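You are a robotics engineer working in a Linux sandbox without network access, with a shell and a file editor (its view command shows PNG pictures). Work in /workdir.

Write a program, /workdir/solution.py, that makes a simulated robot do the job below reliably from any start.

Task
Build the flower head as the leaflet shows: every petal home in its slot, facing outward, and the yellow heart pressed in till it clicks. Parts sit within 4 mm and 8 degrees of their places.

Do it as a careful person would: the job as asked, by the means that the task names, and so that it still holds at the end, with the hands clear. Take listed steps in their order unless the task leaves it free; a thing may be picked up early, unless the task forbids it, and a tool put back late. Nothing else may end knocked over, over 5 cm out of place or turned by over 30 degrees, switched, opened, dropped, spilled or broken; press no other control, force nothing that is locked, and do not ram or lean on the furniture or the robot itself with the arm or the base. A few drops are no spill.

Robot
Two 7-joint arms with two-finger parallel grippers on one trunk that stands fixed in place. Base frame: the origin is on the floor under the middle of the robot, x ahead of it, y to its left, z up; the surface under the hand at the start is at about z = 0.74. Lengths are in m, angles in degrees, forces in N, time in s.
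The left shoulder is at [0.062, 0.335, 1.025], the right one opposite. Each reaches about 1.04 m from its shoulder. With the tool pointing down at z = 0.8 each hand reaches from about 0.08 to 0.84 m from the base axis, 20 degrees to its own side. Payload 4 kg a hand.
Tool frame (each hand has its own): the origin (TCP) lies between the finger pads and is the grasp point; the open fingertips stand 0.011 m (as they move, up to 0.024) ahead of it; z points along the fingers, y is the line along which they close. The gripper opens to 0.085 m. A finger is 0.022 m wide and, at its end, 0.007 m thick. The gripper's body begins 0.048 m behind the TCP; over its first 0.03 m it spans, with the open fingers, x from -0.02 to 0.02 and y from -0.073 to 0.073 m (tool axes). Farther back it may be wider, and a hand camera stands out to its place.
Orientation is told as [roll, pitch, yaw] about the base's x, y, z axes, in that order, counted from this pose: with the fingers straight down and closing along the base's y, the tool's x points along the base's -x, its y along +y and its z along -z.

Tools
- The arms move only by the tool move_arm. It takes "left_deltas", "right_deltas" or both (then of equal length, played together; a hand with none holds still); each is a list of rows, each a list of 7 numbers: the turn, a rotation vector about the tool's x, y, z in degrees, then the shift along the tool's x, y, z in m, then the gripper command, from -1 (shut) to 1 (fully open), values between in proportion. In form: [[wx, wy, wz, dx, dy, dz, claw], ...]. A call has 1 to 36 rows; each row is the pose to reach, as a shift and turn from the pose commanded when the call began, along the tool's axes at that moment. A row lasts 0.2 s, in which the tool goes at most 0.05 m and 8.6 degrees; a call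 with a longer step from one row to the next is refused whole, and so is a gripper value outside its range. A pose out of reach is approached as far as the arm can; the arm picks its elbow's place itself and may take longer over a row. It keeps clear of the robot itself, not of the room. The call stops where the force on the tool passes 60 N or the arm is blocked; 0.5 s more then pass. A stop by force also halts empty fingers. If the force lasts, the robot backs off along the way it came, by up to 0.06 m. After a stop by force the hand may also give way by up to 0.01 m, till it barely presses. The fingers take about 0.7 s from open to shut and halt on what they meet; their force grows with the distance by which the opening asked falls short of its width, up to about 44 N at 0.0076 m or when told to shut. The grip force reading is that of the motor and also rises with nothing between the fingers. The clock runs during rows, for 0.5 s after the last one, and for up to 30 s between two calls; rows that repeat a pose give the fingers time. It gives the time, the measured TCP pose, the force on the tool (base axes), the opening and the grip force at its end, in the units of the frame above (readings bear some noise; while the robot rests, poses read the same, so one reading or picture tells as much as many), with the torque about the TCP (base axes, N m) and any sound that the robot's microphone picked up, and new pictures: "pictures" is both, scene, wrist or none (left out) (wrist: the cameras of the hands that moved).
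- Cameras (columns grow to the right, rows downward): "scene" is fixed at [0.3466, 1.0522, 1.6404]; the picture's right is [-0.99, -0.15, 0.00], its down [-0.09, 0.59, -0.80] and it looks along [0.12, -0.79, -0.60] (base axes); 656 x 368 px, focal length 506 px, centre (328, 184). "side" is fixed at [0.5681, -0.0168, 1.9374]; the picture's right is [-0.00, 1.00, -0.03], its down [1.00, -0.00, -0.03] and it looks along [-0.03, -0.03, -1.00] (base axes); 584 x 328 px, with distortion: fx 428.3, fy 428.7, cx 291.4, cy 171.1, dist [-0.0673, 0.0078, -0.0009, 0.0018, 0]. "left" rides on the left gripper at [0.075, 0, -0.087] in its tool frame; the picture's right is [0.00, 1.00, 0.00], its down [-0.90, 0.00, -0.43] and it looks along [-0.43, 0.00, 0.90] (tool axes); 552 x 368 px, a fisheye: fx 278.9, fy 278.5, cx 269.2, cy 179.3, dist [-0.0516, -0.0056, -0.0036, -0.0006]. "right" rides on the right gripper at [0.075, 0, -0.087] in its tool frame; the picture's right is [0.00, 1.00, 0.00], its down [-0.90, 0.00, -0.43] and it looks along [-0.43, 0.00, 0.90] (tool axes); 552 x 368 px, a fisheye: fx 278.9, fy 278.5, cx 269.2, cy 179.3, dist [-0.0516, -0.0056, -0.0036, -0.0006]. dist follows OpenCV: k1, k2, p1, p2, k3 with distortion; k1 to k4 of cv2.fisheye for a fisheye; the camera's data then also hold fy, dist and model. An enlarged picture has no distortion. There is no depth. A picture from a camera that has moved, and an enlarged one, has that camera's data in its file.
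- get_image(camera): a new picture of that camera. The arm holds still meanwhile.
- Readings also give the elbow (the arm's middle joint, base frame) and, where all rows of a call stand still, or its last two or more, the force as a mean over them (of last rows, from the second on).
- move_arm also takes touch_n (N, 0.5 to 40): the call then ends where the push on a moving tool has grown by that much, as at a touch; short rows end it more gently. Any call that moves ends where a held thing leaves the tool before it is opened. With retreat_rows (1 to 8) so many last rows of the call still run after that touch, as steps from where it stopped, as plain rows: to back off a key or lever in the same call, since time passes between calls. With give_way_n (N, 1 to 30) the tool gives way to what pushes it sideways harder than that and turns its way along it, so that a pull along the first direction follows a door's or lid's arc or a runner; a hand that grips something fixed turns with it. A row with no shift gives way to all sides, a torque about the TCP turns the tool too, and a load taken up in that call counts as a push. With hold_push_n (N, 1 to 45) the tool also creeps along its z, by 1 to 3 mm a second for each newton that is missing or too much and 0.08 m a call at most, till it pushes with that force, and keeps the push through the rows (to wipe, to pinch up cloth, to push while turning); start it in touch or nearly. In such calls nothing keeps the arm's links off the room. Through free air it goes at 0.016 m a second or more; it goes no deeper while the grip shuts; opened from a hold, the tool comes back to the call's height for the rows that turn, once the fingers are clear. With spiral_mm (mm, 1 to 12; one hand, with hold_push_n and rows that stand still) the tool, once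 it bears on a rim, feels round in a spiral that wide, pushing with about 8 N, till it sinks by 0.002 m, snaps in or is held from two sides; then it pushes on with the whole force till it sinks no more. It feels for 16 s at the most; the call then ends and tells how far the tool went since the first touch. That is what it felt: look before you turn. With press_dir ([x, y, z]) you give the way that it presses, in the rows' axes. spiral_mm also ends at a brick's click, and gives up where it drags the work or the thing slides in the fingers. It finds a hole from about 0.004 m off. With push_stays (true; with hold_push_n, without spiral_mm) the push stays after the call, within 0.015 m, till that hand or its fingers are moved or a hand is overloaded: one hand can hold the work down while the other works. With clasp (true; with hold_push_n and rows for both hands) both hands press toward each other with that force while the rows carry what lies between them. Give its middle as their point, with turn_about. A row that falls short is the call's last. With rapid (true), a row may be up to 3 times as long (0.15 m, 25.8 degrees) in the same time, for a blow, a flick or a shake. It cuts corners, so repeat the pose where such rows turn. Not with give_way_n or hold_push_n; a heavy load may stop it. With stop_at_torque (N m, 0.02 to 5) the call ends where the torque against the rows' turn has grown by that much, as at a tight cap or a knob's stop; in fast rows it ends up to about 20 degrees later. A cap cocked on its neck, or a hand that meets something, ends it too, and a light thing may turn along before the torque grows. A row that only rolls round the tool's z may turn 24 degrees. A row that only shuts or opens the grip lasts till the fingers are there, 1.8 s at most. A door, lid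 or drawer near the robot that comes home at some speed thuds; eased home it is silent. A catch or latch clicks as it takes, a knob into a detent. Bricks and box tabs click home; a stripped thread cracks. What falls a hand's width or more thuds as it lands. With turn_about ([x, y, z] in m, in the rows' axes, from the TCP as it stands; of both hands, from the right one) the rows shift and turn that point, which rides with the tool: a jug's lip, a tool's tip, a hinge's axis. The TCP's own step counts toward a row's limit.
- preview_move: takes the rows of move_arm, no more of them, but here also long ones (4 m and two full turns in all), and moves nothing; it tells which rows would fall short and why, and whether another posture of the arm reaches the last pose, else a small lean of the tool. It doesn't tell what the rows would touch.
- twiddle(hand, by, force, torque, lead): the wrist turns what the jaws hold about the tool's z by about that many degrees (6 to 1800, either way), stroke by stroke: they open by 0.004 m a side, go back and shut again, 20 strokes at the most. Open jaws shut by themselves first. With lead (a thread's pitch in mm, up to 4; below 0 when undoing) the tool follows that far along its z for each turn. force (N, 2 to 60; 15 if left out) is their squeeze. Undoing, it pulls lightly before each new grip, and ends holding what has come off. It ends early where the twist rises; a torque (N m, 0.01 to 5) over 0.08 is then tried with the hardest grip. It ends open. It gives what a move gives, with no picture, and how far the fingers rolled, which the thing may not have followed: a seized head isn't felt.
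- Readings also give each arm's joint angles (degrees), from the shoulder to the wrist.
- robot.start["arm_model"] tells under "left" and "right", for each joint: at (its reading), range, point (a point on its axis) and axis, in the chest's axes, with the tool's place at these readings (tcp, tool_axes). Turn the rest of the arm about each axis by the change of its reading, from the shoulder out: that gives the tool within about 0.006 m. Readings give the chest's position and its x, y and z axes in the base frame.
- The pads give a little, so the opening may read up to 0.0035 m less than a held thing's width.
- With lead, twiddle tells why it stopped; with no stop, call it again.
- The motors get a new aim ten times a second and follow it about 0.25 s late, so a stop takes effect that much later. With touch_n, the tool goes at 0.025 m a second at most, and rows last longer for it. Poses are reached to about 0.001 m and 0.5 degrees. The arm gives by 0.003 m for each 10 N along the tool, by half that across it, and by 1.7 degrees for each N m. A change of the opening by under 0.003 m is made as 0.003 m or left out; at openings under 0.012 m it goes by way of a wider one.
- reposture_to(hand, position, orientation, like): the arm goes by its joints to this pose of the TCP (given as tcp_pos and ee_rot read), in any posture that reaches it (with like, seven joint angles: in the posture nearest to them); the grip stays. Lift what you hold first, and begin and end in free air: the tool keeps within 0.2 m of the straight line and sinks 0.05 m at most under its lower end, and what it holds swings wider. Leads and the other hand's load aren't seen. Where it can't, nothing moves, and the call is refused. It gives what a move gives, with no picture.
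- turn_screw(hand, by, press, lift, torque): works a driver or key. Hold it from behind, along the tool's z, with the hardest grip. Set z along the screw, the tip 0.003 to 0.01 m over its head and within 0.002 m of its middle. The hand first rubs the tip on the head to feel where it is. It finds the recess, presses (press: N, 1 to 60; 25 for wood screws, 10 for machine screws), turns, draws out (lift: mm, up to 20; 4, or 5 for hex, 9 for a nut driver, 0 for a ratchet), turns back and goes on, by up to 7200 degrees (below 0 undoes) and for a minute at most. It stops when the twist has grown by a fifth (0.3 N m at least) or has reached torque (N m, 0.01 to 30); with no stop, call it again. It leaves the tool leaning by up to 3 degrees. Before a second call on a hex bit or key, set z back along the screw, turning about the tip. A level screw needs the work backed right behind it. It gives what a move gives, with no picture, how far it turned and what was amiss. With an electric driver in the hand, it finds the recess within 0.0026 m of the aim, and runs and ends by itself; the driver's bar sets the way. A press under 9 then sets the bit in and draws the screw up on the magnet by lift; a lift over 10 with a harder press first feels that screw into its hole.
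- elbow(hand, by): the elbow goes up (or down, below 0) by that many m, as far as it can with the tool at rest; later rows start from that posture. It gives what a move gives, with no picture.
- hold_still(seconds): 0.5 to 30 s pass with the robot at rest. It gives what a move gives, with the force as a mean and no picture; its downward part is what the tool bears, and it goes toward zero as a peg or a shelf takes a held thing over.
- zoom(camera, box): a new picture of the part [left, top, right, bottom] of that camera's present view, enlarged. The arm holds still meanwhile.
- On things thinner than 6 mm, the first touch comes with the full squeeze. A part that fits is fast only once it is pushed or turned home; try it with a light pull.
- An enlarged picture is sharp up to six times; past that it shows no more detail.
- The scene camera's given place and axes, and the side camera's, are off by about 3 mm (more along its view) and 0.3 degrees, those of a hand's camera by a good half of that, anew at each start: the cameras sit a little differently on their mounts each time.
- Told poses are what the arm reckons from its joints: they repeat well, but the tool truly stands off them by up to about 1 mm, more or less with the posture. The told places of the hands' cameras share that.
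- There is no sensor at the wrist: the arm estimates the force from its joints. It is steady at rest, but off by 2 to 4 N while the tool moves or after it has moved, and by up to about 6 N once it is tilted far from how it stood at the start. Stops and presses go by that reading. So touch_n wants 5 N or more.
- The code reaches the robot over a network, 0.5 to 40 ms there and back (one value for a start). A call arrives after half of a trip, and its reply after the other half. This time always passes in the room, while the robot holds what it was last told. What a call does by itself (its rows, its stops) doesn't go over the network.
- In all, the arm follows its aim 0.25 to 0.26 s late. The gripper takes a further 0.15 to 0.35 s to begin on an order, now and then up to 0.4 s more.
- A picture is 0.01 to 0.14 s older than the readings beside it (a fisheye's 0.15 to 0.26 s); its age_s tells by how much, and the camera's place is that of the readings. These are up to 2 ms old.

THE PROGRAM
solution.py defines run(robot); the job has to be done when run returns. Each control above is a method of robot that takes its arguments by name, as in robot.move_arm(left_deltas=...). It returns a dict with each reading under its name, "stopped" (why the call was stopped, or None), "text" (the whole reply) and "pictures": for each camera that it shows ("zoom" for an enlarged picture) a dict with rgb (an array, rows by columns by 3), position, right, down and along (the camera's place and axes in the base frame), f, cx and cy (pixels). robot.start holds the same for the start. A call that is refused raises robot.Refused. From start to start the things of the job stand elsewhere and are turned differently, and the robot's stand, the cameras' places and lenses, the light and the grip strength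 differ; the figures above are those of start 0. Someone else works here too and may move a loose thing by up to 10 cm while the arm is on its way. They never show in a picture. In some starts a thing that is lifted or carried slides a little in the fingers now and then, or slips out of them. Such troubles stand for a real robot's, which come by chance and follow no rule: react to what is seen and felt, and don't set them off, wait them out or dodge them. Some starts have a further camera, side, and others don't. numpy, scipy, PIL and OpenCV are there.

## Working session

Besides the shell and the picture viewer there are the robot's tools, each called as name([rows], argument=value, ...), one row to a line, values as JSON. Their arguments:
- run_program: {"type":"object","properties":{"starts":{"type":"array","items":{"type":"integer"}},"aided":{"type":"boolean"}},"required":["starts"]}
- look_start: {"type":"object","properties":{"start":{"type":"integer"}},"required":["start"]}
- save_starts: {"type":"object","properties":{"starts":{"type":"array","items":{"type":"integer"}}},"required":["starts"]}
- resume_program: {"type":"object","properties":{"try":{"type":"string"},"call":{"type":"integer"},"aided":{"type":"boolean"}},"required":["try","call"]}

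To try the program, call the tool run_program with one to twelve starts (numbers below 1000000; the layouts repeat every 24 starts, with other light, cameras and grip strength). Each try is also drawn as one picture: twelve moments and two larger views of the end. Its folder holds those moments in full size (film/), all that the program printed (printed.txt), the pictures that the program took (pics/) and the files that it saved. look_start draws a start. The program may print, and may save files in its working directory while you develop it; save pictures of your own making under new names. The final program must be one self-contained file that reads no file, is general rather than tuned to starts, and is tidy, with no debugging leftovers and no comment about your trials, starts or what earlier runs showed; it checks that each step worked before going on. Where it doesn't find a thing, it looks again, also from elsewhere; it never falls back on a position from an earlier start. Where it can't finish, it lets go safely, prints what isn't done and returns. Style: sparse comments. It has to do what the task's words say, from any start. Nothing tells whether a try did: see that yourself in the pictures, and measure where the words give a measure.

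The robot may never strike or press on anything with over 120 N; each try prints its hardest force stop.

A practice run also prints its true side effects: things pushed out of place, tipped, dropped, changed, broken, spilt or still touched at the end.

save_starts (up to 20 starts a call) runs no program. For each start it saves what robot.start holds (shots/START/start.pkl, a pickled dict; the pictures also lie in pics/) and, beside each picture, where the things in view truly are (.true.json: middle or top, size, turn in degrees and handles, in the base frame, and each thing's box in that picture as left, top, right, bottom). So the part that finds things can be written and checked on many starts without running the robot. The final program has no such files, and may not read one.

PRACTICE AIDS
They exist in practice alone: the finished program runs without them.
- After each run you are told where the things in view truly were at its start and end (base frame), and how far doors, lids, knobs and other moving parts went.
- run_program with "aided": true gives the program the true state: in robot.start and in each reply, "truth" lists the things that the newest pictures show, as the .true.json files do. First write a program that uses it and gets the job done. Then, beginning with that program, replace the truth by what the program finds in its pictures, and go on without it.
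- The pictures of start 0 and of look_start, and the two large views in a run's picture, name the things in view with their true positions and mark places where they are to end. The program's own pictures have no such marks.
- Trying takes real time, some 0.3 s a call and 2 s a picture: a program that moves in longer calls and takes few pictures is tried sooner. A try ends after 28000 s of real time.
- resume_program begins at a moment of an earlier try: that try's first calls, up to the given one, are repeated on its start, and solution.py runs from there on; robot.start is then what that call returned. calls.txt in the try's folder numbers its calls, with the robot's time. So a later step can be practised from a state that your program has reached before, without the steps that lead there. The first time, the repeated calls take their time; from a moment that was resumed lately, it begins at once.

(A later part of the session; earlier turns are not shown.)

```bash
cd /workdir && ls && awk 'length>100' src/*.py | head; wc -l src/*.py; cat res.sh build.sh; diff -r src v/src_038
```

```text
__pycache__
big_tri.npy
brief.sh
build.sh
cal0.npy
core.py
dev.py
devtail.py
diag.py
e1.py
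e2.py
e3.py
e4.py
edit.py
ends.py
fitheart.py
fithub.py
fithub2.py
fitpet.py
fitpet2.py
grip0.py
kin0.py
lib0.py
mc.py
med_tri.npy
model_big.pkl
model_med.pkl
model_sm.pkl
mont.py
pics
pics.py
res.sh
runs
shots
showlog.py
showsurvey.py
sm_tri.npy
solution.py
src
start0
t1.py
t10.py
t11.py
t12.py
t13.py
t14.py
t15.py
t16.py
t17.py
t18.py
t19.py
t2.py
t20.py
t21.py
t22.py
t23.py
t24.py
t25.py
t26.py
t27.py
t28.py
t29.py
t3.py
t30.py
t31.py
t32.py
t33.py
t34.py
t35.py
t36.py
t37.py
t38.py
t39.py
t4.py
t40.py
t41.py
t42.py
t43.py
t44.py
t45.py
t46.py
t47.py
t48.py
t5.py
t6.py
t7.py
t8.py
t9.py
tr.py
tri.py
v
vis0.py
   287 src/a_shapes.py
   281 src/b_vision.py
   425 src/c_world.py
   171 src/d_arms.py
   440 src/e_plans.py
   174 src/f_rig.py
   466 src/g_job.py
  2244 total
#!/bin/sh
# res.sh run n | res.sh
cd /workdir
if [ -z "$1" ]; then sed -i "s/^RESUME = .*/RESUME = None/" devtail.py; else sed -i "s/^RESUME = .*/RESUME = ('$1', $2)/" devtail.py
python3 -c "
from dev import *
L=load_log('runs/$1/log.pkl');print('call',$2-sum(isinstance(l[2],str) for l in L[:$2+1]))"; fi
./build.sh
#!/bin/sh
cd /workdir && cat src/*.py > core.py && if [ "$1" = final ]; then cp core.py solution.py; else cat core.py devtail.py > solution.py; fi
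python3 -m py_compile solution.py
diff -r src/e_plans.py v/src_038/e_plans.py
12,13c12,13
< TIPS = ((0, 0), *product((15, 30, 45), (0, 180)), (60, 180),  # of a part that is let go
<         *product((45, 55, 65), (40, -40, 60, -60, 80, -80)))
---
> RELEASES = ((0, 0), (-15, 0), (-30, 0), (20, 0), (-45, 0), (40, 0), (60, 0),  # pitch and roll
>             (15, 45), (15, -45), (25, 80), (25, -80))
59c59
<     settled = grip_frame(kind, hold, lean, 0, flip, 0, 0)
---
>     settled = grip_frame(kind, hold, lean, spin, flip, 0, 0)
89c89
<     flips = [0] if direct else [0, 180]
---
>     flips = [0] if direct or erect else [0, 180]
97,105d96
< @cache
< def tipped(kind, angle, way):
<     """The step from a part's lying pose to one that is tipped about its lowest point."""
<     lying, cloud = turn("y", LYING_PITCH[kind]), SHAPES[kind].cloud
<     attitude = turn("ZYZ", way, -angle, -way) @ lying
<     pivot = shift(*cloud[apply(attitude, cloud)[:, 2].argmin()])
<     return pivot @ inv(lying) @ attitude @ inv(pivot)
< 
< 
135,138d125
< def slant(pose):
<     return "slant", *np.round(pose[2, :3], 2)
< 
< 
333,338c320,322
<         for (angle, way), (spot_cost, rest) in product(TIPS, self.free_spots(part)):
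<             pose = rest @ tipped(part.kind, angle, way)
<             lean = tilt(pose @ grip.settled)
<             extra = (spot_cost + angle / 15 + (max(0, angle - 45) / 8) ** 2
<                      + self.world.attempts[area(rest)] + self.world.attempts[slant(pose)])
<             if lean > 75 or costs.min() + extra + (lean / 35) ** 2 >= best[0].min():
---
>         for (pitch, roll), (spot_cost, rest) in product(RELEASES, self.free_spots(part)):
>             extra = spot_cost + abs(pitch) / 15 + abs(roll) / 20 + self.world.attempts[area(rest)]
>             if costs.min() + extra >= best[0].min() or LYING_PITCH[part.kind] + pitch < 10:
339a324,325
>             pivot = shift(*(part.shape.middle if pitch > 0 else (0, 0, -0.015)))
>             pose = rest @ pivot @ turn("YZ", pitch, roll) @ inv(pivot)
349,352d334
<         def bound(taking):
<             lying = turn("y", LYING_PITCH[part.kind]) @ taking.grip.settled
<             return taking.cost + max(0, tilt(lying) - 30) / 15
< 
355c337,338
<             takings = sorted(self.takings(part, grips_for(part, False, skews)), key=bound)
---
>             takings = sorted(self.takings(part, grips_for(part, False, skews)),
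>                              key=lambda taking: taking.cost)
diff -r src/g_job.py v/src_038/g_job.py
404,405d403
<         if found is None or found.pose[2, :3] @ rest[2, :3] < 0.8:
<             world.attempts[slant(pose)] += 2
```

```bash
cd /workdir && cat src/e_plans.py
```

```text
# ---------------------------------------------------------------- planning

HOVER, LOOK_BACK, CARRY_Z = 0.08, 0.055, 0.885
EASY_COST, GOOD_COST = 4, 7
DIRECT_LEANS = range(-10, 51, 10)
APPROACH = [np.array([0, 0, -back]) for back in (0, 0.008, 0.018, 0.03, 0.045)]
HOLDS = {  # width, its slack, half sizes of the face, depth of the grip (all mm), cost
    "block": (12.8, 3, (2, 9), 0, 0), "head": (42, 4, (0, 10), 6, 0),
    "tang": (5.5, 2.5, (4, 8), 0, 3), "blade": (3.5, 2.7, (6, 8), 6, 4), "tip": (0,)}
SKEWS = (((0, 0),), ((4, 0), (-4, 0), (8, 0), (-8, 0)),  # roll and twist of the tool, in tiers
         ((15, 0), (-15, 0), (28, 0), (-28, 0), (0, 20), (0, -20)))
TIPS = ((0, 0), *product((15, 30, 45), (0, 180)), (60, 180),  # of a part that is let go
        *product((45, 55, 65), (40, -40, 60, -60, 80, -80)))


@dataclass(eq=False)
class Grip:
    """A direction from which to take a part, with the shifts of the tool that suit it."""
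    hold: str
    lean: float
    skew: float
    taken: np.ndarray  # the tool in the part's frame before the fingers shut
    settled: np.ndarray  # and once they have squared the part up
    offsets: np.ndarray
    costs: np.ndarray

    @property
    def width(self):
        return HOLDS[self.hold][0] * MM

    @property
    def release(self):
        return round(self.width + {"block": 0.0042, "blade": 0.02}.get(self.hold, 0.007), 4)

    def fixed(self, settled):
        return replace(self, settled=settled, offsets=np.zeros((1, 3)), costs=np.zeros(1))


@cache
def hold_frame(kind, hold):
    """The middle between the faces that the pads take; y runs across them."""
    if hold == "blade":
        inner, tip = table_of(BLADE_RIBS[kind])[-2:]
        x, _, z = tip - inner
        return shift(*tip) @ turn("YZ", np.degrees(np.arctan2(x, z)), 90) @ shift(z=-0.012)
    height, quarter = {"block": (10, 0), "head": (32, 0), "tang": (-6, 90)}[hold]
    return shift(z=height * MM) @ turn("z", quarter)


def grip_frame(kind, hold, lean, spin, flip, roll, twist):
    return (hold_frame(kind, hold) @ turn("ZY", spin, -lean) @ DOWN @ turn("XZ", roll, twist + flip)
            @ shift(z=HOLDS[hold][3] * MM - FINGERTIP))


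@cache
def make_grip(kind, hold, lean, spin, flip, roll, twist):
    width, _, (half_x, half_z), _, cost = HOLDS[hold]
    taken = grip_frame(kind, hold, lean, spin, flip, roll, twist)
    settled = grip_frame(kind, hold, lean, 0, flip, 0, 0)
    offsets = grid(np.arange(-9, 9.1, 1.5), [0], np.arange(-3, 7.6, 1.5)).reshape(-1, 3) * MM
    face = grid(np.linspace(-half_x, half_x, 3), [0], np.linspace(-half_z, half_z, 10))
    face = apply(hold_frame(kind, hold), face.reshape(-1, 3) * MM)
    cloud = SHAPES[kind].cloud if kind == HEART else np.r_[SHAPES[kind].cloud, SHAPES[kind].neck]
    x, y = cloud[:, 0] / MM, np.abs(cloud[:, 1]) / MM
    untouched = cloud[{"block": (x > 3.2) & (y > 5.5), "head": y < 0, "tang": x > 3.2,
                       "blade": norm(cloud - face.mean(0), axis=1) > 0.022}[hold]]
    local = apply(inv(settled), face) - offsets[:, None]
    inside = np.minimum(0.011 - np.abs(local[..., 0]), FINGERTIP - local[..., 2])
    cover = np.clip(inside / (2.5 * MM), 0, 1).mean(1)
    room = np.minimum(gaps(settled, width * MM, untouched, offsets),
                      swept_gaps(taken, (width + 12) * MM, untouched, offsets, APPROACH))
    skew = abs(roll) + abs(twist)
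    wanted = 0.5 if kind == SMALL else 0.62  # the inner ring has no room for a deep grip
    shallow = np.maximum(0, 4.5 - offsets[:, 2] / MM) * (abs(lean) > DIRECT_LEANS[-1])
    costs = (cost + skew / 6 + 0.5 * tightness(room, 0) + 6 * np.maximum(0, wanted - cover)
             + np.abs(offsets[:, 0]) * 20 * (1 + 5 * (hold in ("head", "blade"))) + shallow / 6)
    good = np.isfinite(costs) & (cover > (0.9 if hold == "blade" else 0.28))
    return Grip(hold, lean, skew, taken, settled, offsets[good], costs[good])


def grips_for(part, direct, skews):
    """The grips open to a part as it lies; direct ones also let it be seated at once."""
    erect = part.kind == HEART and abs(part.pose[2, 2]) > 0.9
    holds = ["head" if part.kind == HEART else "block"]
    if not (direct or part.sunk or part.kind == HEART):
        holds += ["tang"] + ["blade"] * (skews is SKEWS[0])
    leans = DIRECT_LEANS if direct else range(-180, 180, 15)
    spins = range(0, 360, 30) if erect else [0]
    flips = [0] if direct else [0, 180]
    for *key, skew in product(holds, leans, spins, flips, skews):
        if tilt(part.pose @ grip_frame(part.kind, *key, *skew)) < 66:
            grip = make_grip(part.kind, *key, *skew)
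            if len(grip.offsets):
                yield grip


@cache
def tipped(kind, angle, way):
    """The step from a part's lying pose to one that is tipped about its lowest point."""
    lying, cloud = turn("y", LYING_PITCH[kind]), SHAPES[kind].cloud
    attitude = turn("ZYZ", way, -angle, -way) @ lying
    pivot = shift(*cloud[apply(attitude, cloud)[:, 2].argmin()])
    return pivot @ inv(lying) @ attitude @ inv(pivot)


@dataclass
class Taking:
    arm: Arm
    part: Thing
    grip: Grip
    opening: float
    costs: np.ndarray  # for each of the grip's offsets
    way_in: list  # shifts along the base's axes, from the hover down to the place to look from
    way_out: list
    direct: bool = True
    push: np.ndarray = None  # the fingers' way, where they only push the part

    @property
    def cost(self):
        return self.costs.min()

    @property
    def offset(self):
        return shift(*self.grip.offsets[self.costs.argmin()])

    @property
    def tool(self):
        return self.part.pose @ self.grip.taken @ self.offset


def area(pose):
    return "area", *np.round(pose[:2, 3] / 0.06)


def slant(pose):
    return "slant", *np.round(pose[2, :3], 2)


def waypoints(corners):
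    """Points along a way with these corners."""
    return np.linspace(corners[:-1], corners[1:], 8).reshape(-1, 3)


def contacts(tree, points, reach=0.0025):
    """The share of the points that touch the tree's."""
    return np.isfinite(tree.query(points, distance_upper_bound=reach)[0]).mean(-1)


def cheapest(*takings):
    return min((t for t in takings if t and t.cost < np.inf), key=lambda t: t.cost, default=None)


class Planner:
    """Chooses hand, grip and destination in a given world."""

    def __init__(self, world, arms, failures=(), bold=False):
        self.world, self.arms, self.failures, self.bold = world, arms, failures, bold
        self.fixed = world.fixed_cloud()
        self.flower = np.concatenate([t.cloud for t in (world.hub, *world.seated.values())])
        self.spots = {}

    def cloud(self, without):
        loose = [] if self.bold else [t.cloud for t in self.world.loose if t is not without]
        return np.concatenate([self.fixed, self.flower, *loose])

    def later(self, part):
        """The planner for the time when only one seat is left for that part."""
        world = copy(self.world)
        world.loose = [t for t in world.loose if t.kind > part.kind]
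        world.seated = {(kind, index): world.seated_part(kind, index)
                        for kind in range(part.kind + 1) for index in range(RINGS[kind][0])}
        del world.seated[part.kind, (self.world.free_seats(part.kind) or [0])[0]]
        return Planner(world, self.arms)

    def takings(self, part, grips):
        cloud = self.cloud(part)
        cloud = cloud[norm(cloud - part.middle, axis=1) < 0.55]
        neighbours = [t.cloud for t in self.world.loose
                      if t is not part and norm(t.middle - part.middle) < 0.2]
        trees = cKDTree(self.flower), cKDTree(np.concatenate([np.zeros((1, 3)), *neighbours]))
        body = (part.cloud[part.shape.cloud[:, 2] > 0] if part.sunk else part.cloud)[::2]
        for grip in grips:
            tool = part.pose @ grip.taken
            back, free = -tool[:3, 2], UP * (0.022 if part.sunk else 0.008)
            for detour in (0, 0.06, 0.12):
                corner = back * max(LOOK_BACK, detour)
                way_in = [corner + UP * max(0, CARRY_Z - tool[2, 3] - corner[2]), corner,
                          back * LOOK_BACK]
                corner = free + back * detour
                way_out = [free, corner, corner + UP * max(0.02, CARRY_Z - tool[2, 3] - corner[2])]
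                costs = {arm: arm.reach(moved(tool, way_in[0]), tool, moved(tool, way_out[2]),
                                        care=PLANNING)[0] for arm in self.arms}
                if min(costs.values()) == np.inf:
                    break
                inward, outward = waypoints(way_in), waypoints(way_out)
                if (gaps(tool, 0.06, cloud, inward @ tool[:3, :3]).min() < 0.006
                        or gaps(tool, grip.width, cloud, outward @ tool[:3, :3]).min() < 0.002):
                    continue
                caught, covered = (contacts(tree, body + outward[:, None]).max() for tree in trees)
                if caught <= 1.5 * contacts(trees[0], body):
                    opening, fit_costs = self.opening(grip, tool, cloud)
                    for arm, cost in costs.items():
                        cost += 2.5 * (covered > 0) + self.setbacks(arm, part, grip)
                        total = fit_costs + cost
                        if total.min() < np.inf:
                            yield Taking(arm, part, grip, opening, total, way_in, way_out)
                    break

    def way_inland(self, taking):
        """The way out, bent so that the part isn't lifted high over the table's edge."""
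        tool, (free, corner, top) = taking.tool, taking.way_out
        held = replace(taking.part, pose=tool @ inv(taking.grip.settled @ taking.offset))
        middle, cloud, ways = held.middle + corner, self.cloud(taking.part), []
        for rise, length in product((0.02, 0.035, 0.055, 0.08), (0.05, 0.09, 0.13)):
            low = corner + UP * min(rise, top[2] - corner[2])
            for step in circle(length, 0, 12):
                gain = self.world.brink(middle) - self.world.brink(middle + step)
                ways.append((gain - 0.3 * rise - 0.2 * length, [low, low + step, top + step]))
        tree = cKDTree(cloud)
        for merit, way in sorted(ways, key=lambda entry: -entry[0]):
            steps = waypoints(way)
            if (merit > 0.01
                    and not contacts(tree, held.cloud[::2] + steps[:, None], 0.012).any()
                    and gaps(tool, taking.grip.width, cloud, steps @ tool[:3, :3]).min() > 0.007
                    and taking.arm.reach(moved(tool, taking.way_in[0]), tool,
                                         *(moved(tool, step) for step in way),
                                         care=PLANNING)[0] < np.inf):
                return [free, corner, *way]
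        return taking.way_out

    def setbacks(self, arm, part, grip):
        return sum(1 + (failed.arm is arm) + (failed.grip is grip)
                   for failed in self.failures if failed.grip.hold == grip.hold
                   and norm(failed.part.middle - part.middle) < 0.03)

    def opening(self, grip, tool, cloud):
        """The opening with which to come in, and the cost for each of the grip's offsets."""
        shut = np.minimum(floor_gaps(self.world, tool, grip.width, grip.offsets),
                          gaps(tool, grip.width, cloud, grip.offsets))
        choices = []
        askew = grip.skew > 10 or grip.hold == "blade"
        for spare, cost in [(0.024, 0)] if askew else ((0.016, 0), (0.008, 0.7)):
            width = grip.width + spare
            room = np.minimum.reduce([shut, swept_gaps(tool, width, cloud, grip.offsets, APPROACH),
                                      floor_gaps(self.world, tool, width, grip.offsets)])
            choices.append((width, tightness(room) + grip.costs + cost + (tilt(tool) / 55) ** 2))
        return min(choices, key=lambda choice: choice[1].min())

    def placing_costs(self, arm, grip, pose, cloud):
        """The cost of lowering the part to that pose, letting go and backing off."""
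        tool = pose @ grip.settled
        cost, _ = arm.reach(raised(tool, HOVER), tool, raised(backed(tool, 0.03), 0.06),
                            care=RUNNING if arm.held else PLANNING)
        if cost == np.inf or tilt(tool) > (75 if arm.held else 66):
            return np.full(len(grip.offsets), np.inf)
        rises = np.outer((0.012, 0.03, 0.055, HOVER), tool[2, :3])
        room = np.minimum.reduce([
            swept_gaps(tool, grip.width, cloud, grip.offsets, rises),
            swept_gaps(tool, grip.release, cloud, grip.offsets, APPROACH[:4]),
            floor_gaps(self.world, tool, grip.release, grip.offsets)])
        return cost + tightness(room, -MM if arm.held else MM) + (tilt(tool) / 35) ** 2

    def best_seat(self, arm, part, grip, costs):
        """Costs over the offsets, and the index and spin, of the seat that suits the grip best."""
        cloud, best = self.cloud(part), (np.full(len(costs), np.inf), None, None)
        cloud = cloud[(norm(cloud - self.world.hub.middle, axis=1) < 0.5) & (cloud[:, 2] > 0.8)]
        spins = range(0, 360, 24) if part.kind == HEART else [0]
        options = []
        for index, spin in product(self.world.free_seats(part.kind), spins):
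            pose = self.world.seat_pose(part.kind, index) @ turn("z", spin)
            tried = self.world.attempts[part.kind, index] / 2
            options.append((arm.reach(pose @ grip.settled)[0] + tried, tried, index, spin, pose))
        for cost, tried, index, spin, pose in sorted(options, key=lambda option: option[0])[:4]:
            if cost < np.inf:
                total = costs + tried + self.placing_costs(arm, grip, pose, cloud)
                if total.min() < best[0].min():
                    best = total, index, spin
        return best

    def direct_plan(self, part, tiers=2):
        def bound(taking):
            return taking.cost + (taking.grip.lean / 35) ** 2

        best = None
        for skews in SKEWS[:tiers]:
            for taking in sorted(self.takings(part, grips_for(part, True, skews)), key=bound):
                if best and bound(taking) > best.cost - 0.2:
                    break
                taking.costs = self.best_seat(taking.arm, part, taking.grip, taking.costs)[0]
                best = cheapest(best, taking)
            if best and best.cost < EASY_COST:
                break
        return best

    def free_spots(self, part):
        """Places on the board where the part can lie, best those from which it can be seated."""
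        if part in self.spots:
            return self.spots[part]
        world, shape = self.world, part.shape
        rest = shift(z=BOARD_Z) @ resting(part.kind, turn("y", LYING_PITCH[part.kind]))
        body = thin(apply(rest, shape.cloud) * [1, 1, 0], 0.008)
        handle = apply(rest, [[0, 0, 0.03 if part.kind == HEART else 0.008]]) * [1, 1, 0]
        others = [t.cloud for t in world.loose if t is not part]
        flat = cKDTree(thin(np.concatenate([self.fixed, *others]) * [1, 1, 0], 3 * MM))
        places = apply(world.board, grid(*(np.arange(0.03 - half, half - 0.02, 0.015)
                                           for half in BOARD_HALF), [0]).reshape(-1, 3))[:, :2]
        places = places[norm(places - world.hub.pose[:2, 3], axis=1) > 0.165]
        options = np.c_[np.repeat(places, 12, 0), np.tile(np.arange(12) * 30, len(places))]
        room = flat.query(placed(options, handle))[0][:, 0] - 0.014
        options, room = options[room > 0.006], room[room > 0.006]
        room = np.minimum(room, flat.query(placed(options, body))[0].min(1))
        wrists = placed(options, np.array([[0.16, 0, 0]]))[:, 0]
        spans = np.min([norm((wrists - arm.shoulder)[:, :2], axis=1) for arm in self.arms], 0)
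        from_hub = norm(placed(options, handle)[:, 0, :2] - world.hub.pose[:2, 3], axis=1)
        merit = (np.minimum(room, 0.016) * 120 - np.abs(spans - 0.42) * 5
                 - np.maximum(0, 0.2 - from_hub) * 30 + 3 * np.minimum(0, room - 0.003) / MM)
        later, found = self.later(part), []
        for _ in range(30):
            if sum(cost < 10 for cost, _ in found) >= 7 or not len(merit) or merit.max() < -8:
                break
            x, y, bearing = options[merit.argmax()]
            pose = shift(x, y) @ turn("z", bearing) @ rest
            plan = later.direct_plan(Thing(part.kind, pose), 1)
            found.append(((plan.cost if plan else 12) - merit.max() + 2, pose))
            merit[(norm(options[:, :2] - [x, y], axis=1) < 0.06)
                  & (np.cos(np.radians(options[:, 2] - bearing)) > 0.6)] = -np.inf
        self.spots[part] = sorted(found, key=lambda spot: spot[0])[:12]
        return self.spots[part]

    def best_spot(self, arm, part, grip, costs):
        """Costs over the offsets, the pose to let go in and the pose in which it will lie."""
        cloud, best = self.cloud(part), (np.full(len(costs), np.inf), None, None)
        for (angle, way), (spot_cost, rest) in product(TIPS, self.free_spots(part)):
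            pose = rest @ tipped(part.kind, angle, way)
            lean = tilt(pose @ grip.settled)
            extra = (spot_cost + angle / 15 + (max(0, angle - 45) / 8) ** 2
                     + self.world.attempts[area(rest)] + self.world.attempts[slant(pose)])
            if lean > 75 or costs.min() + extra + (lean / 35) ** 2 >= best[0].min():
                continue
            drop = BOARD_Z + MM - apply(pose, part.shape.cloud)[:, 2].min()
            floor = floor_gaps(self.world, pose @ grip.settled, grip.release, grip.offsets)
            pose = raised(pose, np.clip(4 * MM - floor[costs.argmin()], drop, drop + 0.015))
            total = costs + extra + self.placing_costs(arm, grip, pose, cloud)
            if total.min() < best[0].min():
                best = total, pose, rest
        return best

    def staging_plan(self, part):
        def bound(taking):
            lying = turn("y", LYING_PITCH[part.kind]) @ taking.grip.settled
            return taking.cost + max(0, tilt(lying) - 30) / 15

        best = None
        for skews in SKEWS[:3 - part.sunk]:
            takings = sorted(self.takings(part, grips_for(part, False, skews)), key=bound)
            for n, taking in enumerate(takings[:60]):
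                if best and (n > 3 and best.cost < 10 or taking.cost > best.cost - 2):
                    break
                taking.costs = self.best_spot(taking.arm, part, taking.grip, taking.costs)[0]
                taking.direct = False
                best = cheapest(best, taking)
            if best and best.cost < 2 * GOOD_COST:
                break
        return best

    def shifts(self, part, cloud):
        """Shifts that are open to a lying part, each with a cost that is low if it can be taken."""
        world, body, ways = self.world, thin(part.cloud, 4 * MM), []
        trees = cKDTree(cloud), cKDTree(self.flower)
        handy = world.hub.middle[:2] + [[0, 0.27], [0, -0.27]]
        for way in np.r_[circle(0.02, 0, 12), circle(0.05, 0, 12)]:
            swept = body + np.linspace(0, way, 8)[:, None]
            rubs, pushes = (contacts(tree, swept) for tree in trees)
            off_board = world.off_board(swept).max(1)
            if pushes.max() <= pushes[0] and off_board[-1] < max(off_board[0], 0) + 0.005:
                distance = norm((part.middle + way)[:2] - handy, axis=1).min()
                ways.append((200 * rubs[1:].mean() + 100 * distance, way))
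        alone = Planner(world, self.arms, bold=True)
        for cost, way in sorted(ways, key=lambda entry: entry[0])[:10]:
            there = replace(part, pose=moved(part.pose, way))
            taking = cheapest(*alone.takings(there, grips_for(there, False, SKEWS[0])))
            yield cost + (taking.cost if taking else 20), way

    def stances(self, part, way):
        """Places for the shut fingertips behind the part, as grips."""
        outward, bearing = (np.degrees(np.arctan2(y, x))
                            for x, y, _ in (part.middle - self.world.hub.middle, way))
        for share, lean, spin in product((0.6, 0, 1), (0, 25, 50), (0, 180)):
            spot = apply(part.pose, share * part.shape.middle)
            tool = (shift(*spot) @ turn("ZYZ", outward, lean, bearing - outward + spin) @ DOWN
                    @ shift(z=-FINGERTIP))
            backs = np.outer(np.arange(-0.02, 0.09, 0.002), -unit(way)) @ tool[:3, :3]
            tool = raised(tool, 3 * MM - floor_gaps(self.world, tool, 0, backs).min())
            clear = swept_gaps(tool, 0, part.cloud, backs[10:], APPROACH) > 4 * MM
            if clear.any() and not clear[0]:
                taken = inv(part.pose) @ tool @ shift(*backs[10 + clear.argmax()])
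                costs = np.array([abs(share - 0.6) * 8])
                yield Grip("tip", 0, 0, taken, taken, np.zeros((1, 3)), costs)

    def pushing_plan(self, part):
        """Pushes a part that no grip suits to a better place."""
        if part.sunk or self.world.attempts["pushes"] > 8:
            return None
        cloud, plans = self.cloud(part), []
        for cost, way in self.shifts(part, cloud):
            push = way + 0.006 * unit(way)
            for taking in self.takings(part, self.stances(part, way)):
                tool = taking.tool
                if (gaps(tool, 0, cloud, np.linspace(0, push, 8) @ tool[:3, :3]).min() > 2 * MM
                        and taking.arm.reach(tool, raised(moved(tool, push), 0.03))[0] < np.inf):
                    plans.append(replace(taking, costs=taking.costs + cost, push=push))
        return cheapest(*plans)

    def clearing_plan(self):
        """Moves a later part away from where the flower's spread would shut it in."""
        for part in self.world.loose:
            reach = norm(part.cloud[:, :2] - self.world.hub.pose[:2, 3], axis=1).min()
            if part.kind > LARGE and not part.cleared and reach < 0.19:
                plan = self.later(part).direct_plan(part)
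                part.cleared = bool(plan) and plan.cost < GOOD_COST
                plan = not part.cleared and (self.staging_plan(part) or self.pushing_plan(part))
                if plan:
                    return plan
        return None

    def next_plan(self, kind):
        if kind == LARGE and (plan := self.clearing_plan()):
            return plan
        parts = sorted((t for t in self.world.loose if t.kind == kind), key=lambda t: t.sunk)
        best = None
        for part in parts:
            best = cheapest(best, self.direct_plan(part))
            if best and best.cost < EASY_COST:
                break
        if best and best.cost < GOOD_COST:
            return best
        return (cheapest(best, *map(self.staging_plan, parts))
                or cheapest(*map(self.pushing_plan, parts)))
```

```bash
cd /workdir && cat src/g_job.py; cat devtail.py
```

```text
# ---------------------------------------------------------------- the job

OUTLOOKS = ((-0.10, 0.08, 35), (0.03, 0.12, 38), (0.06, 0.36, 32), (-0.04, 0.48, 28),
            (-0.17, 0.42, 30), (-0.17, 0.22, 32))  # from the board's middle, and the lean
ENTRY, SHOW_HEIGHTS = 0.021, (0.13, 0.105, HOVER)
SLIDES = ((0, 0), (6, 2), (3, 12), (3, -12))  # of a held part: mm down, degrees about the pads
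TOUCH_N, PRESS_N, CLICK_N = 7, 14, (17, 25, 34)
HOME_MM, HOME_DEGREES = 3, 6.5


class Stuck(Exception):
    """There is no way left to go on."""


class Job(Rig):
    def __init__(self, robot):
        super().__init__(robot)
        self.surveys = self.setbacks = self.doubts = self.tries = self.misses = 0
        self.stale, self.calibrated, self.direct = True, False, True
        self.checked, self.failures = 0, []

    def planner(self, bold=False):
        return Planner(self.world, self.arms, self.failures, bold)

    def nearest_arm(self):
        return min(self.arms, key=lambda arm: norm(arm.tool[:3, 3] - self.world.hub.middle))

    def pictures(self, arm, poses, points=None, patient=True):
        """Views from those of the poses that the hand can get to."""
        views = []
        for pose in poses:
            with suppress(Setback):
                self.travel(arm, pose, patient=patient, opening=OPEN)
                views.append(self.look(arm, points))
        return views

    def close_ups(self, arm, thing, count=3):
        """Views of a thing from different sides."""
        spread = 0.08 if thing.kind == HUB else 0.05
        points = np.concatenate([thing.cloud + spread * way for way in (*np.eye(3), *-np.eye(3))])
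        views = []
        for hand, bearing in product((arm, self.partner(arm)), (0, 90, 180, 135, 45, -60)):
            if len(views) < count:
                pose = facing(thing.middle, (bearing + 9 * self.setbacks) * hand.side, 58, 0.32, 22)
                views += self.pictures(hand, [pose], points)
        return views

    def survey_views(self):
        """Pictures from over the whole table, from a little elsewhere each time."""
        views, n = [], self.surveys
        self.surveys += 1
        if not n:
            views = [self.view(arm, arm.lens) for arm in self.arms]
        board = find_board(views) if views else self.world.board
        middle = (np.mean(AREA_X), 0) if board is None else board[:2, 3]
        for arm in self.arms:
            self.park(self.partner(arm))
            views += self.pictures(arm, [
                upright(middle[0] + x + 0.02 * np.sin(2 * n),
                        middle[1] + (y + 0.04 * np.sin(3 * n)) * arm.side, 1.06, lean,
                        20 * np.sin(1.3 * n)) for x, y, lean in OUTLOOKS])
        return views

    def calibrate(self, views):
        """Finds from the hub how each hand's camera sits on its mount."""
        hub = self.world.hub
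        for arm in self.arms[::-1]:
            own = [view for view in views if view.mount is arm.mount and view.sees(hub.middle)]
            poses = [facing(hub.middle, 165 * arm.side, 76, 0.27, 12, spin * arm.side)
                     for spin in (75, 170, 265)]
            own += self.pictures(arm, poses, hub.cloud)
            self.world.fit_hub(own, mount=arm.mount)
        self.calibrated = True

    def survey(self):
        world, views = self.world, self.survey_views()
        if world.hub is None:
            world.board = find_board(views)
        if world.board is None:
            raise Setback("the board isn't in sight")
        if world.leaflet is None:
            world.leaflet = find_leaflet(views, world.board)
        world.hide_leaflet(views)
        if not (world.hub and world.fit_hub(best_views(views, world.hub.middle))
                or world.find_hub(views)):
            raise Setback("the hub isn't in sight")
        if not self.calibrated:
            self.calibrate(views)
        self.follow_up(world.find_parts(views))
        world.find_clutter(views, 0.03 * min(self.setbacks, 4))
        self.stale = bool(world.missing()) and self.surveys == 1

    def follow_up(self, unexplained):
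        """Takes a closer look at a few places where a missing part may lie."""
        visited = []
        for place, kinds in unexplained:
            kinds = [kind for kind in kinds if kind in self.world.missing()]
            known = [*visited, *(part.middle for part in self.world.loose)]
            if kinds and len(visited) < 3 and all(norm(place - other) > 0.03 for other in known):
                visited.append(place)
                arm = min(self.arms, key=lambda each: norm(each.shoulder - place))
                self.look_for(arm, Thing(kinds[0], shift(*place - SHAPES[kinds[0]].middle)), kinds)

    def look_for(self, arm, guess, kinds):
        """Lists the loose part that close-ups show about there; None if they show none."""
        world, views = self.world, self.close_ups(arm, guess)
        world.hide_leaflet(views)
        found = world.identify(views, guess.middle, kinds, world.things)
        if found:
            world.loose.append(found)
        return found

    def fetch(self, kind):
        plan = self.planner().next_plan(kind)
        if plan is None and self.doubts > 1:
            plan = self.planner(bold=True).next_plan(kind)
        if plan is None:
            self.doubts += 1
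            if self.doubts > 4:
                raise Stuck(f"no {NAMES[kind]} that can be taken is in sight")
            raise Setback(f"no {NAMES[kind]} to take")
        self.failures.append(plan)
        plan.way_out = self.planner().way_inland(plan)
        way_in = self.approach(plan)
        if plan.push is not None:
            return self.push(plan)
        self.pick(plan, way_in)
        self.failures.pop()
        self.direct, self.tries, self.doubts = plan.direct, 0, 0

    def approach(self, plan):
        """Brings the hand close to the part and measures its pose anew from there."""
        arm, part, grip, world = plan.arm, plan.part, plan.grip, self.world
        way_in = [moved(plan.tool, step) for step in plan.way_in]
        shifts = waypoints(plan.way_in) @ plan.tool[:3, :3]
        roomy = gaps(plan.tool, OPEN, self.planner().cloud(None), shifts).min() > 0.006
        self.travel(arm, way_in[0], plan.tool, moved(plan.tool, plan.way_out[-1]),
                    opening=OPEN if roomy else max(0.06, plan.opening))
        self.glide(arm, *way_in[1:], rest=1)
        seen = replace(part)
        score = world.fit_part(seen, [self.look(arm, part.cloud)], world.others(part),
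                               (6, 4, 3, 2, 1, 1), (4, 4, 1, 3, 3, 4))
        if score > 0.45 and norm(seen.middle - part.middle) < 0.009:
            part.pose = seen.pose
        elif self.planner().setbacks(arm, part, grip) < 5:
            self.glide(arm, *way_in[1::-1])
            raise Setback(f"the {NAMES[part.kind]} isn't where it was")
        return way_in

    def push(self, plan):
        arm, tool = plan.arm, plan.tool
        self.world.attempts["pushes"] += 1
        self.stale = True
        self.fingers(arm, 0)
        self.trim(arm, backed(tool, 0.04))
        self.move(arm, tool, step=0.005, touch_n=TOUCH_N)
        self.move(arm, moved(arm.aim, plan.push), step=0.004, touch_n=TOUCH_N)
        clear = moved(arm.aim, -0.004 * unit(plan.push))
        away = backed(clear, LOOK_BACK)
        self.glide(arm, clear, away, at_least(away, CARRY_Z), step=0.02)

    def pick(self, plan, way_in):
        arm, part, grip, tool = plan.arm, plan.part, plan.grip, plan.tool
        self.fingers(arm, plan.opening)
        self.trim(arm, backed(tool, 0.04))
        touched = self.move(arm, tool, step=0.005, touch_n=TOUCH_N + 2)
        if not touched or apart(arm.tool, tool)[0] < 4 * MM:
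            self.fingers(arm, grip.width - 2 * MM if part.sunk and grip.skew else 0)
        slack = HOLDS[grip.hold][1]
        if not -slack < (arm.width - grip.width) / MM < slack + grip.skew / 10:
            self.fingers(arm, plan.opening)
            self.move(arm, *way_in[::-1])
            raise Setback(f"the {NAMES[part.kind]} wasn't gripped")
        self.world.loose.remove(part)
        arm.held, arm.grip = part, grip.fixed(grip.settled @ plan.offset)
        part.sunk, start = False, arm.aim
        self.move(arm, moved(start, plan.way_out[0]), step=0.006)
        arm.opening = 0
        self.glide(arm, *(moved(start, step) for step in plan.way_out[1:]), step=0.02)

    def posts(self, arm, goal):
        """Places from which the other hand sees what this one holds, best those from its side."""
        watcher, part = self.partner(arm), arm.held
        target = np.r_[self.world.hub.middle[:2], round(part.pose[2, 3], 2)]
        lowered = arm.body(arm.nearest(goal, arm.joints))
        found = []
        for elevation, bearing in product((12, 26), (100, 135, 65)):
            post = facing(target, bearing * watcher.side, elevation, 0.35, 36)
            joints = watcher.reach(post)[1]
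            if joints is not None and ball_gap(watcher.body(joints), lowered) > 0.025:
                sight = unit(part.pose[:3, 3] - (post @ CAMERA)[:3, 3])
                end_on = abs(sight @ part.pose[:3, 0]) * (part.kind < HEART)
                moves = apart(post, watcher.aim)[0] > 0.02
                found.append((end_on ** 2 + elevation / 25 + 0.3 * moves, post))
        posts = [post for _, post in sorted(found, key=lambda entry: entry[0])]
        first = self.misses % 3
        return posts[first:] + posts[:first]

    def watch(self, arm, goal):
        """A view by the other hand of the held part and the hub under it."""
        watcher = self.partner(arm)
        points = np.r_[arm.held.cloud + 0.01 * UP, self.world.hub.middle + circle(0.06, 0)]
        for post in self.posts(arm, goal):
            if apart(post, watcher.aim)[0] < 0.02 and watcher.opening == OPEN:
                return self.look(watcher, points)
            for view in self.pictures(watcher, [post], points, patient=False):
                return view
        return None

    def register(self, view, part):
        """Brings the other hand's view in line with the hub; tells how far it may be off (mm)."""
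        pose, match = self.world.match_hub([view], [part], (2, 2, 2, 0.05, 0.05, 0.3), (3, 2, 1, 1),
                                           slop=0.01)
        if match.support < 0.6 or match.count < 25:
            return 1.5
        view.told = moved(view.told, self.world.hub.pose[:3, 3] - pose[:3, 3])
        return 0.4

    def look_down(self, arm, index):
        """A view of the held part and the hub, whose place it corrects; None if that has gone."""
        part, world = arm.held, self.world
        part.pose = arm.tool @ inv(arm.grip.settled)
        around = [apply(world.seat_pose(*slot), circle(0.035, 0, 8))
                  for slot in ((part.kind, index), (HEART, 0))]
        view = self.look(arm, np.concatenate([part.cloud, *around]))
        return view if world.fit_hub([view], [part]) else None

    def find_hub_again(self, arm):
        """Looks about for the hub without putting the held part down."""
        world, watcher = self.world, self.partner(arm)
        views = [self.look(arm), *self.pictures(watcher, [
            facing(world.hub.middle, bearing * watcher.side, 42, 0.42, 25)
            for bearing in (135, 100, 65)], patient=False)]
        world.hide_leaflet(views)
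        for view in views:
            view.clear &= 1 - grow(view.draw(arm.held), 2)
        before = world.hub.pose
        if not (world.fit_hub(views) or world.find_hub(views)):
            raise Setback("the hub isn't in sight")
        distance, angle = apart(before, world.hub.pose)
        if distance > 5 * MM or angle > 4:
            raise Setback("the hub has been moved")

    def inspect(self, arm, index, goal):
        """Measures the hub's place and how the part sits in the fingers; False if it can't."""
        part, own = arm.held, self.look_down(arm, index)
        if own is None:
            self.find_hub_again(arm)
            own = self.look(arm, part.cloud)
        side = self.watch(arm, goal)
        views, slop = ([own, side], (0.3, self.register(side, part))) if side else ([own], 0.3)
        best, best_support = None, 0.65 - 0.05 * self.misses
        leeway = (5, 2, 5, 12, 15, 12) if part.kind == HEART else (5, 0.3, 5, 0.7, 15, 0.7)
        for slide, pitch in SLIDES:
            seen = replace(part, held=True, pose=raised(part.pose, -slide * MM) @ turn("y", pitch))
            match = fit(seen, views, self.world.things, leeway, (8, 6, 4, 3, 2, 1, 1),
                        arm.tool[:3, :3], slop)
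            if match.support > best_support and match.count > 20:
                best, best_support = seen, match.support + 0.03
            if best_support > 0.93:
                break
        if best:
            arm.grip = arm.grip.fixed(inv(best.pose) @ arm.tool)
        return best is not None or self.misses > 5

    def seat_tool(self, arm, index, spin):
        return self.world.seat_pose(arm.held.kind, index) @ turn("z", spin) @ arm.grip.settled

    def choose_seat(self, arm):
        _, index, spin = self.planner().best_seat(arm, arm.held, arm.grip, np.zeros(1))
        return None if index is None else (index, spin)

    def deliver(self, arm):
        world, kind = self.world, arm.held.kind
        self.tries += 1
        if self.tries > 9 or self.misses > 12:
            raise Stuck(f"a {NAMES[kind]} won't go in")
        choice = self.direct and self.tries < 5 and self.choose_seat(arm)
        if not choice:
            return self.lay_down(arm)
        slot = kind, choice[0]
        world.attempts[slot] += 1
        if not self.try_seat(arm, *choice):
            self.misses += 1
            return None
        world.seated[slot] = world.seated_part(*slot)
        self.let_go(arm)
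        view = self.look(arm, np.r_[world.seated[slot].cloud, world.hub.middle + circle(0.04, 0)])
        self.confirm(arm, [slot], [view])
        self.setbacks = self.misses = 0

    def try_seat(self, arm, index, spin):
        tool = self.seat_tool(arm, index, spin)
        height = next((h for h in SHOW_HEIGHTS if arm.reach(raised(tool, h), tool)[0] < 5), HOVER)
        self.travel(arm, raised(tool, height), tool)
        if not self.inspect(arm, index, tool):
            self.direct = self.tries < 2
            return False
        tool, planner = self.seat_tool(arm, index, spin), self.planner()
        if planner.placing_costs(arm, arm.grip, tool @ inv(arm.grip.settled),
                                 planner.cloud(None))[0] == np.inf:
            return False
        self.glide(arm, raised(tool, height - 0.02), raised(tool, ENTRY), step=0.025, rest=1)
        near = self.look_down(arm, index)
        if (near or self.misses) and self.insert(arm, index, spin):
            return True
        self.glide(arm, raised(arm.aim, 0.02), raised(arm.aim, 0.05), step=0.01)
        return False

    def insert(self, arm, index, spin):
        """Feels the tang into its slot and pushes it home; False where it doesn't go."""
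        tool = self.seat_tool(arm, index, spin)

        def height():
            return arm.tool[2, 3] - tool[2, 3]

        self.clicked = False
        self.trim(arm, raised(tool, ENTRY - 0.002))
        self.move(arm, raised(tool, 0.005), step=0.002, touch_n=TOUCH_N)
        if height() > 0.011 and self.misses > 2:
            self.move(arm, arm.aim, rest=2, hold_push_n=9, spiral_mm=3,
                      press_dir=(-tool[2, :3]).tolist())
        if height() > 0.011:
            return False
        if arm.held.kind == HEART:
            self.press_till_click(arm)
            return True
        self.press(arm, PRESS_N)
        return abs(height()) < 0.0035

    def press(self, arm, force):
        self.move(arm, raised(arm.aim, -0.008 - force * 0.8 * MM), step=0.002, touch_n=force)

    def press_till_click(self, arm):
        for force in CLICK_N:
            if not self.clicked:
                self.press(arm, force)

    def press_from_above(self):
        """Pushes on the heart's top with shut fingers."""
        self.world.attempts["presses"] += 1
        self.checked = HEART
        arm, (x, y, z) = self.nearest_arm(), self.world.seated[HEART, 0].cloud.T
        tool = upright(x.mean(), y.mean(), z.max() + FINGERTIP + 0.012)
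        self.travel(arm, raised(tool, 0.03), tool)
        self.fingers(arm, 0)
        self.move(arm, raised(tool, -0.015), step=0.003, touch_n=TOUCH_N)
        self.press_till_click(arm)
        self.glide(arm, raised(tool, 0.05), step=0.02)

    def is_home(self, slot, views):
        world, thing = self.world, self.world.seated[slot]
        seen, play = replace(thing), 1 if thing.kind == HEART else 5
        score = world.fit_part(seen, views, world.others(thing), (4, 3, 2, 1),
                               (3, 3, 3, play, play, 4))
        distance, angle = apart(seen.pose, thing.pose)
        return (score > 0.35 and distance < HOME_MM * MM
                and (angle < HOME_DEGREES or thing.kind == HEART))

    def confirm(self, arm, slots, views):
        """Checks that these seats are filled, with a closer look where that is in doubt."""
        world = self.world
        world.fit_hub(views)
        for slot in slots:
            if not self.is_home(slot, views):
                closer = self.close_ups(arm, world.seated[slot])
                if not (world.fit_hub(closer) or self.is_home(slot, closer)):
                    world.find_hub(closer)
                if not self.is_home(slot, closer):
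                    del world.seated[slot]
                    self.checked = min(self.checked, slot[0])
                    raise Setback(f"a {NAMES[slot[0]]} isn't home")

    def check_rings(self, count):
        """Looks the flower over once a ring is full."""
        arm = self.nearest_arm()
        self.confirm(arm, list(self.world.seated), self.close_ups(arm, self.world.hub))
        self.checked = count

    def let_go(self, arm):
        arm.held, gripped = None, arm.width
        for extra in (0, 3.5, 7, 11):  # petals on both sides can keep the fingers from parting
            self.fingers(arm, max(arm.grip.release, gripped + 3.5 * MM) + extra * MM)
            if arm.width > gripped + 2 * MM:
                break
        away = backed(arm.aim, 0.03)
        self.glide(arm, away, raised(away, 0.06), step=0.015)
        self.fingers(arm, OPEN)

    def lay_down(self, arm):
        part, world = arm.held, self.world
        _, pose, rest = self.planner().best_spot(arm, part, arm.grip, np.zeros(1))
        if pose is None:
            raise Setback(f"no room to lay the {NAMES[part.kind]} down")
        tool = pose @ arm.grip.settled
        world.attempts[area(rest)] += 1
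        self.travel(arm, raised(tool, HOVER), tool)
        world.attempts[area(rest)] -= 1
        self.glide(arm, raised(tool, 0.02), step=0.02)
        self.move(arm, tool, step=0.003, touch_n=TOUCH_N)
        self.let_go(arm)
        part.pose = rest
        found = self.look_for(arm, part, [part.kind])
        if found is None or found.pose[2, :3] @ rest[2, :3] < 0.8:
            world.attempts[slant(pose)] += 2
        if found is None:
            raise Setback(f"the {NAMES[part.kind]} isn't where it was laid")
        found.cleared = True

    def step(self):
        """Does the next thing that is due; False once the flower is whole."""
        holder = next((arm for arm in self.arms if arm.held), None)
        due = next((kind for kind in range(len(RINGS)) if self.world.free_seats(kind)), len(RINGS))
        if holder:
            self.deliver(holder)
        elif self.stale:
            self.survey()
        elif self.checked < due:
            self.check_rings(due)
        elif due < len(RINGS):
            self.fetch(due)
        elif not self.clicked and self.world.attempts["presses"] < 2:
            self.press_from_above()
        else:
            return False
        return True

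    def work(self):
        for _ in range(200):
            try:
                if not self.step():
                    return
            except (Setback, self.robot.Refused, ValueError) as setback:
                print(f"Setback: {setback}.")
                self.setbacks += 1
                self.stale |= not isinstance(setback, NoWay) or self.setbacks % 3 == 0
                if self.setbacks > 10:
                    raise Stuck("too many setbacks in a row") from setback
        raise Stuck("too many steps")

    def withdraw(self):
        """Puts down what is still held and takes the hands out of the way."""
        for arm in self.arms:
            with suppress(Setback, self.robot.Refused):
                if arm.held:
                    self.lay_down(arm)
            with suppress(Setback, self.robot.Refused):
                if arm.held:
                    self.move(arm, raised(arm.aim, BOARD_Z - arm.aim[2, 3]), step=0.005, touch_n=5)
                    self.let_go(arm)
        for arm in self.arms * 2:
            with suppress(Setback, self.robot.Refused):
                self.park(arm)


def run(robot):
    job = Job(robot)
    try:
        job.work()
        print("The flower head is built." if job.clicked else
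              "All parts are in, but the heart wasn't heard to click.")
    except Exception as reason:
        missing = {NAMES[kind]: len(job.world.free_seats(kind)) for kind in range(len(RINGS))}
        print(f"Not finished: {reason}. Seats still empty: {missing}.")
    finally:
        job.withdraw()


# ======== development wrapper (not part of the final program)
import pickle, time, traceback, os, sys, types
RESUME = None


def _pack(reply):
    if not isinstance(reply, dict):
        return reply
    out = dict(reply)
    if out.get("pictures"):
        out["pictures"] = {k: {**p, "rgb": cv2.imencode(".png", p["rgb"])[1]} for k, p in out["pictures"].items()}
    return out


class _Recorder:
    def __init__(self, robot):
        self.robot, self.start, self.Refused = robot, robot.start, robot.Refused
        self.file = open("log.pkl", "wb")
        self.n = self.refused = 0
        pickle.dump(("start", {}, _pack(robot.start)), self.file)

    def __getattr__(self, name):
        def call(**kw):
            self.n += 1
            try:
                reply = getattr(self.robot, name)(**kw)
            except self.Refused as e:
                self.refused += 1
                pickle.dump((name, kw, str(e)), self.file); self.file.flush()
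                raise
            pickle.dump((name, kw, _pack(reply)), self.file); self.file.flush()
            return reply
        return call


_core = sys.modules["core"] = types.ModuleType("core")
for _c in (Thing, World, Arm, Grip, Taking):
    _c.__module__ = "core"
    setattr(_core, _c.__name__, _c)
_run, _step, _print = run, Job.step, print
_rec = []


def print(*args):
    _print(f"[{_rec[0].n}]", *args)


def _saving_step(self):
    try:
        return _saving_step2(self)
    except (Setback, Stuck, self.robot.Refused):
        raise
    except Exception:
        _print(traceback.format_exc())
        raise


def _saving_step2(self):
    lenses = [arm.lens for arm in self.arms]
    for arm in self.arms:
        arm.lens = {k: v for k, v in arm.lens.items() if k != "rgb"}
    state = {k: v for k, v in self.__dict__.items() if k != "robot"}
    with open("states.pkl", "ab") as f:
        pickle.dump((self.robot.n, pickle.dumps(state)), f)
    for arm, lens in zip(self.arms, lenses):
        arm.lens = lens
    return _step(self)


Job.step = _saving_step


def _delta(a, b):
    return (difference(np.eye(4), inv(a) @ b) * np.repeat([1000, 57.3], 3)).round(1)


def _wrap(name, before=None, after=None, cls=Job):
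    plain = getattr(cls, name)

    def wrapped(self, *args, **kw):
        note = before and before(self, *args)
        result = plain(self, *args, **kw)
        if after:
            after(self, result, note, *args)
        return result
    setattr(cls, name, wrapped)


_fits = []
_fit, _fit_part = fit, World.fit_part


def fit(*args, **kw):
    _fits[:] = _fits[-3:] + [_fit(*args, **kw)]
    return _fits[-1]


_wrap("fit_part", None, lambda s, r, n, thing, *a: setattr(World, "last", (round(r, 2), thing.pose)), World)
_wrap("survey", None, lambda s, *a: print("found", dict(Counter(t.kind for t in s.world.loose)), [(t.kind, (t.pose[:3, 3] * 1000).round().tolist(), Rotation.from_matrix(t.pose[:3, :3]).as_euler("ZXY", degrees=True).round().tolist()) for t in s.world.loose if not t.sunk]))
_wrap("approach", lambda s, p: print("PICK", p.arm.name, NAMES[p.part.kind], p.part.sunk, p.grip.hold, p.grip.lean, p.grip.skew, round(tilt(p.tool)), p.offset[:3, 3] / MM, round(p.cost, 1), p.direct))
_wrap("find_hub_again", lambda s, *a: print("hub again"))
_wrap("inspect", lambda s, arm, *a: arm.grip.settled, lambda s, r, was, arm, *a: print("hover", r, round(_fits[-1].support, 2), _fits[-1].count, _delta(inv(was), inv(arm.grip.settled))))
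_wrap("look_down", None, lambda s, r, *a: r or print("look_down FAILED"))
_wrap("insert", None, lambda s, r, n, arm, *a: print("in" if r else "NOT IN", difference(s.seat_tool(arm, *a), arm.tool)[:3] / MM))
_wrap("press", None, lambda s, r, n, arm, force: force > PRESS_N and print("press", force, s.clicked))
_wrap("press_from_above", lambda *a: print("FROM ABOVE"))
_wrap("is_home", None, lambda s, r, n, slot, views: (not r or World.last[0] < 0.6 - 0.15 * (slot[0] == HEART) or apart(s.world.seated[slot].pose, World.last[1])[0] > 2 * MM) and print("   home?", r, slot, len(views), World.last[0], _delta(s.world.seated[slot].pose, World.last[1])))
_wrap("lay_down", None, lambda s, *a: print("laid"))


def run(robot):
    np.set_printoptions(precision=1, suppress=True, linewidth=170)
    rec = _Recorder(robot)
    _rec[:] = [rec]
    if os.environ.get("X") or RESUME:
        def init(self, robot):
            with open(f"/workdir/runs/{RESUME[0]}/states.pkl", "rb") as f:
                while (entry := pickle.load(f))[0] != RESUME[1]:
                    pass
            self.__dict__.update(pickle.loads(entry[1]), robot=robot)
            for arm in self.arms:
                arm.lens["rgb"] = np.zeros((368, 552, 3), np.uint8)
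        Job.__init__ = init
    try:
        _run(rec)
    except Exception:
        _print(traceback.format_exc())
    _print("cpu", round(time.process_time()), "calls", rec.n, "refused", rec.refused)
_wrap("follow_up", lambda s, u: print("unexplained", [(p * 1000).round() for p, k in u][:5], "missing", s.world.missing()))
_wrap("look_for", None, lambda s, r, n, arm, guess, kinds: guess.pose[2, 2] == 1 and print("look_for", guess.middle * 1000, r and (r.kind, r.middle * 1000)))
```

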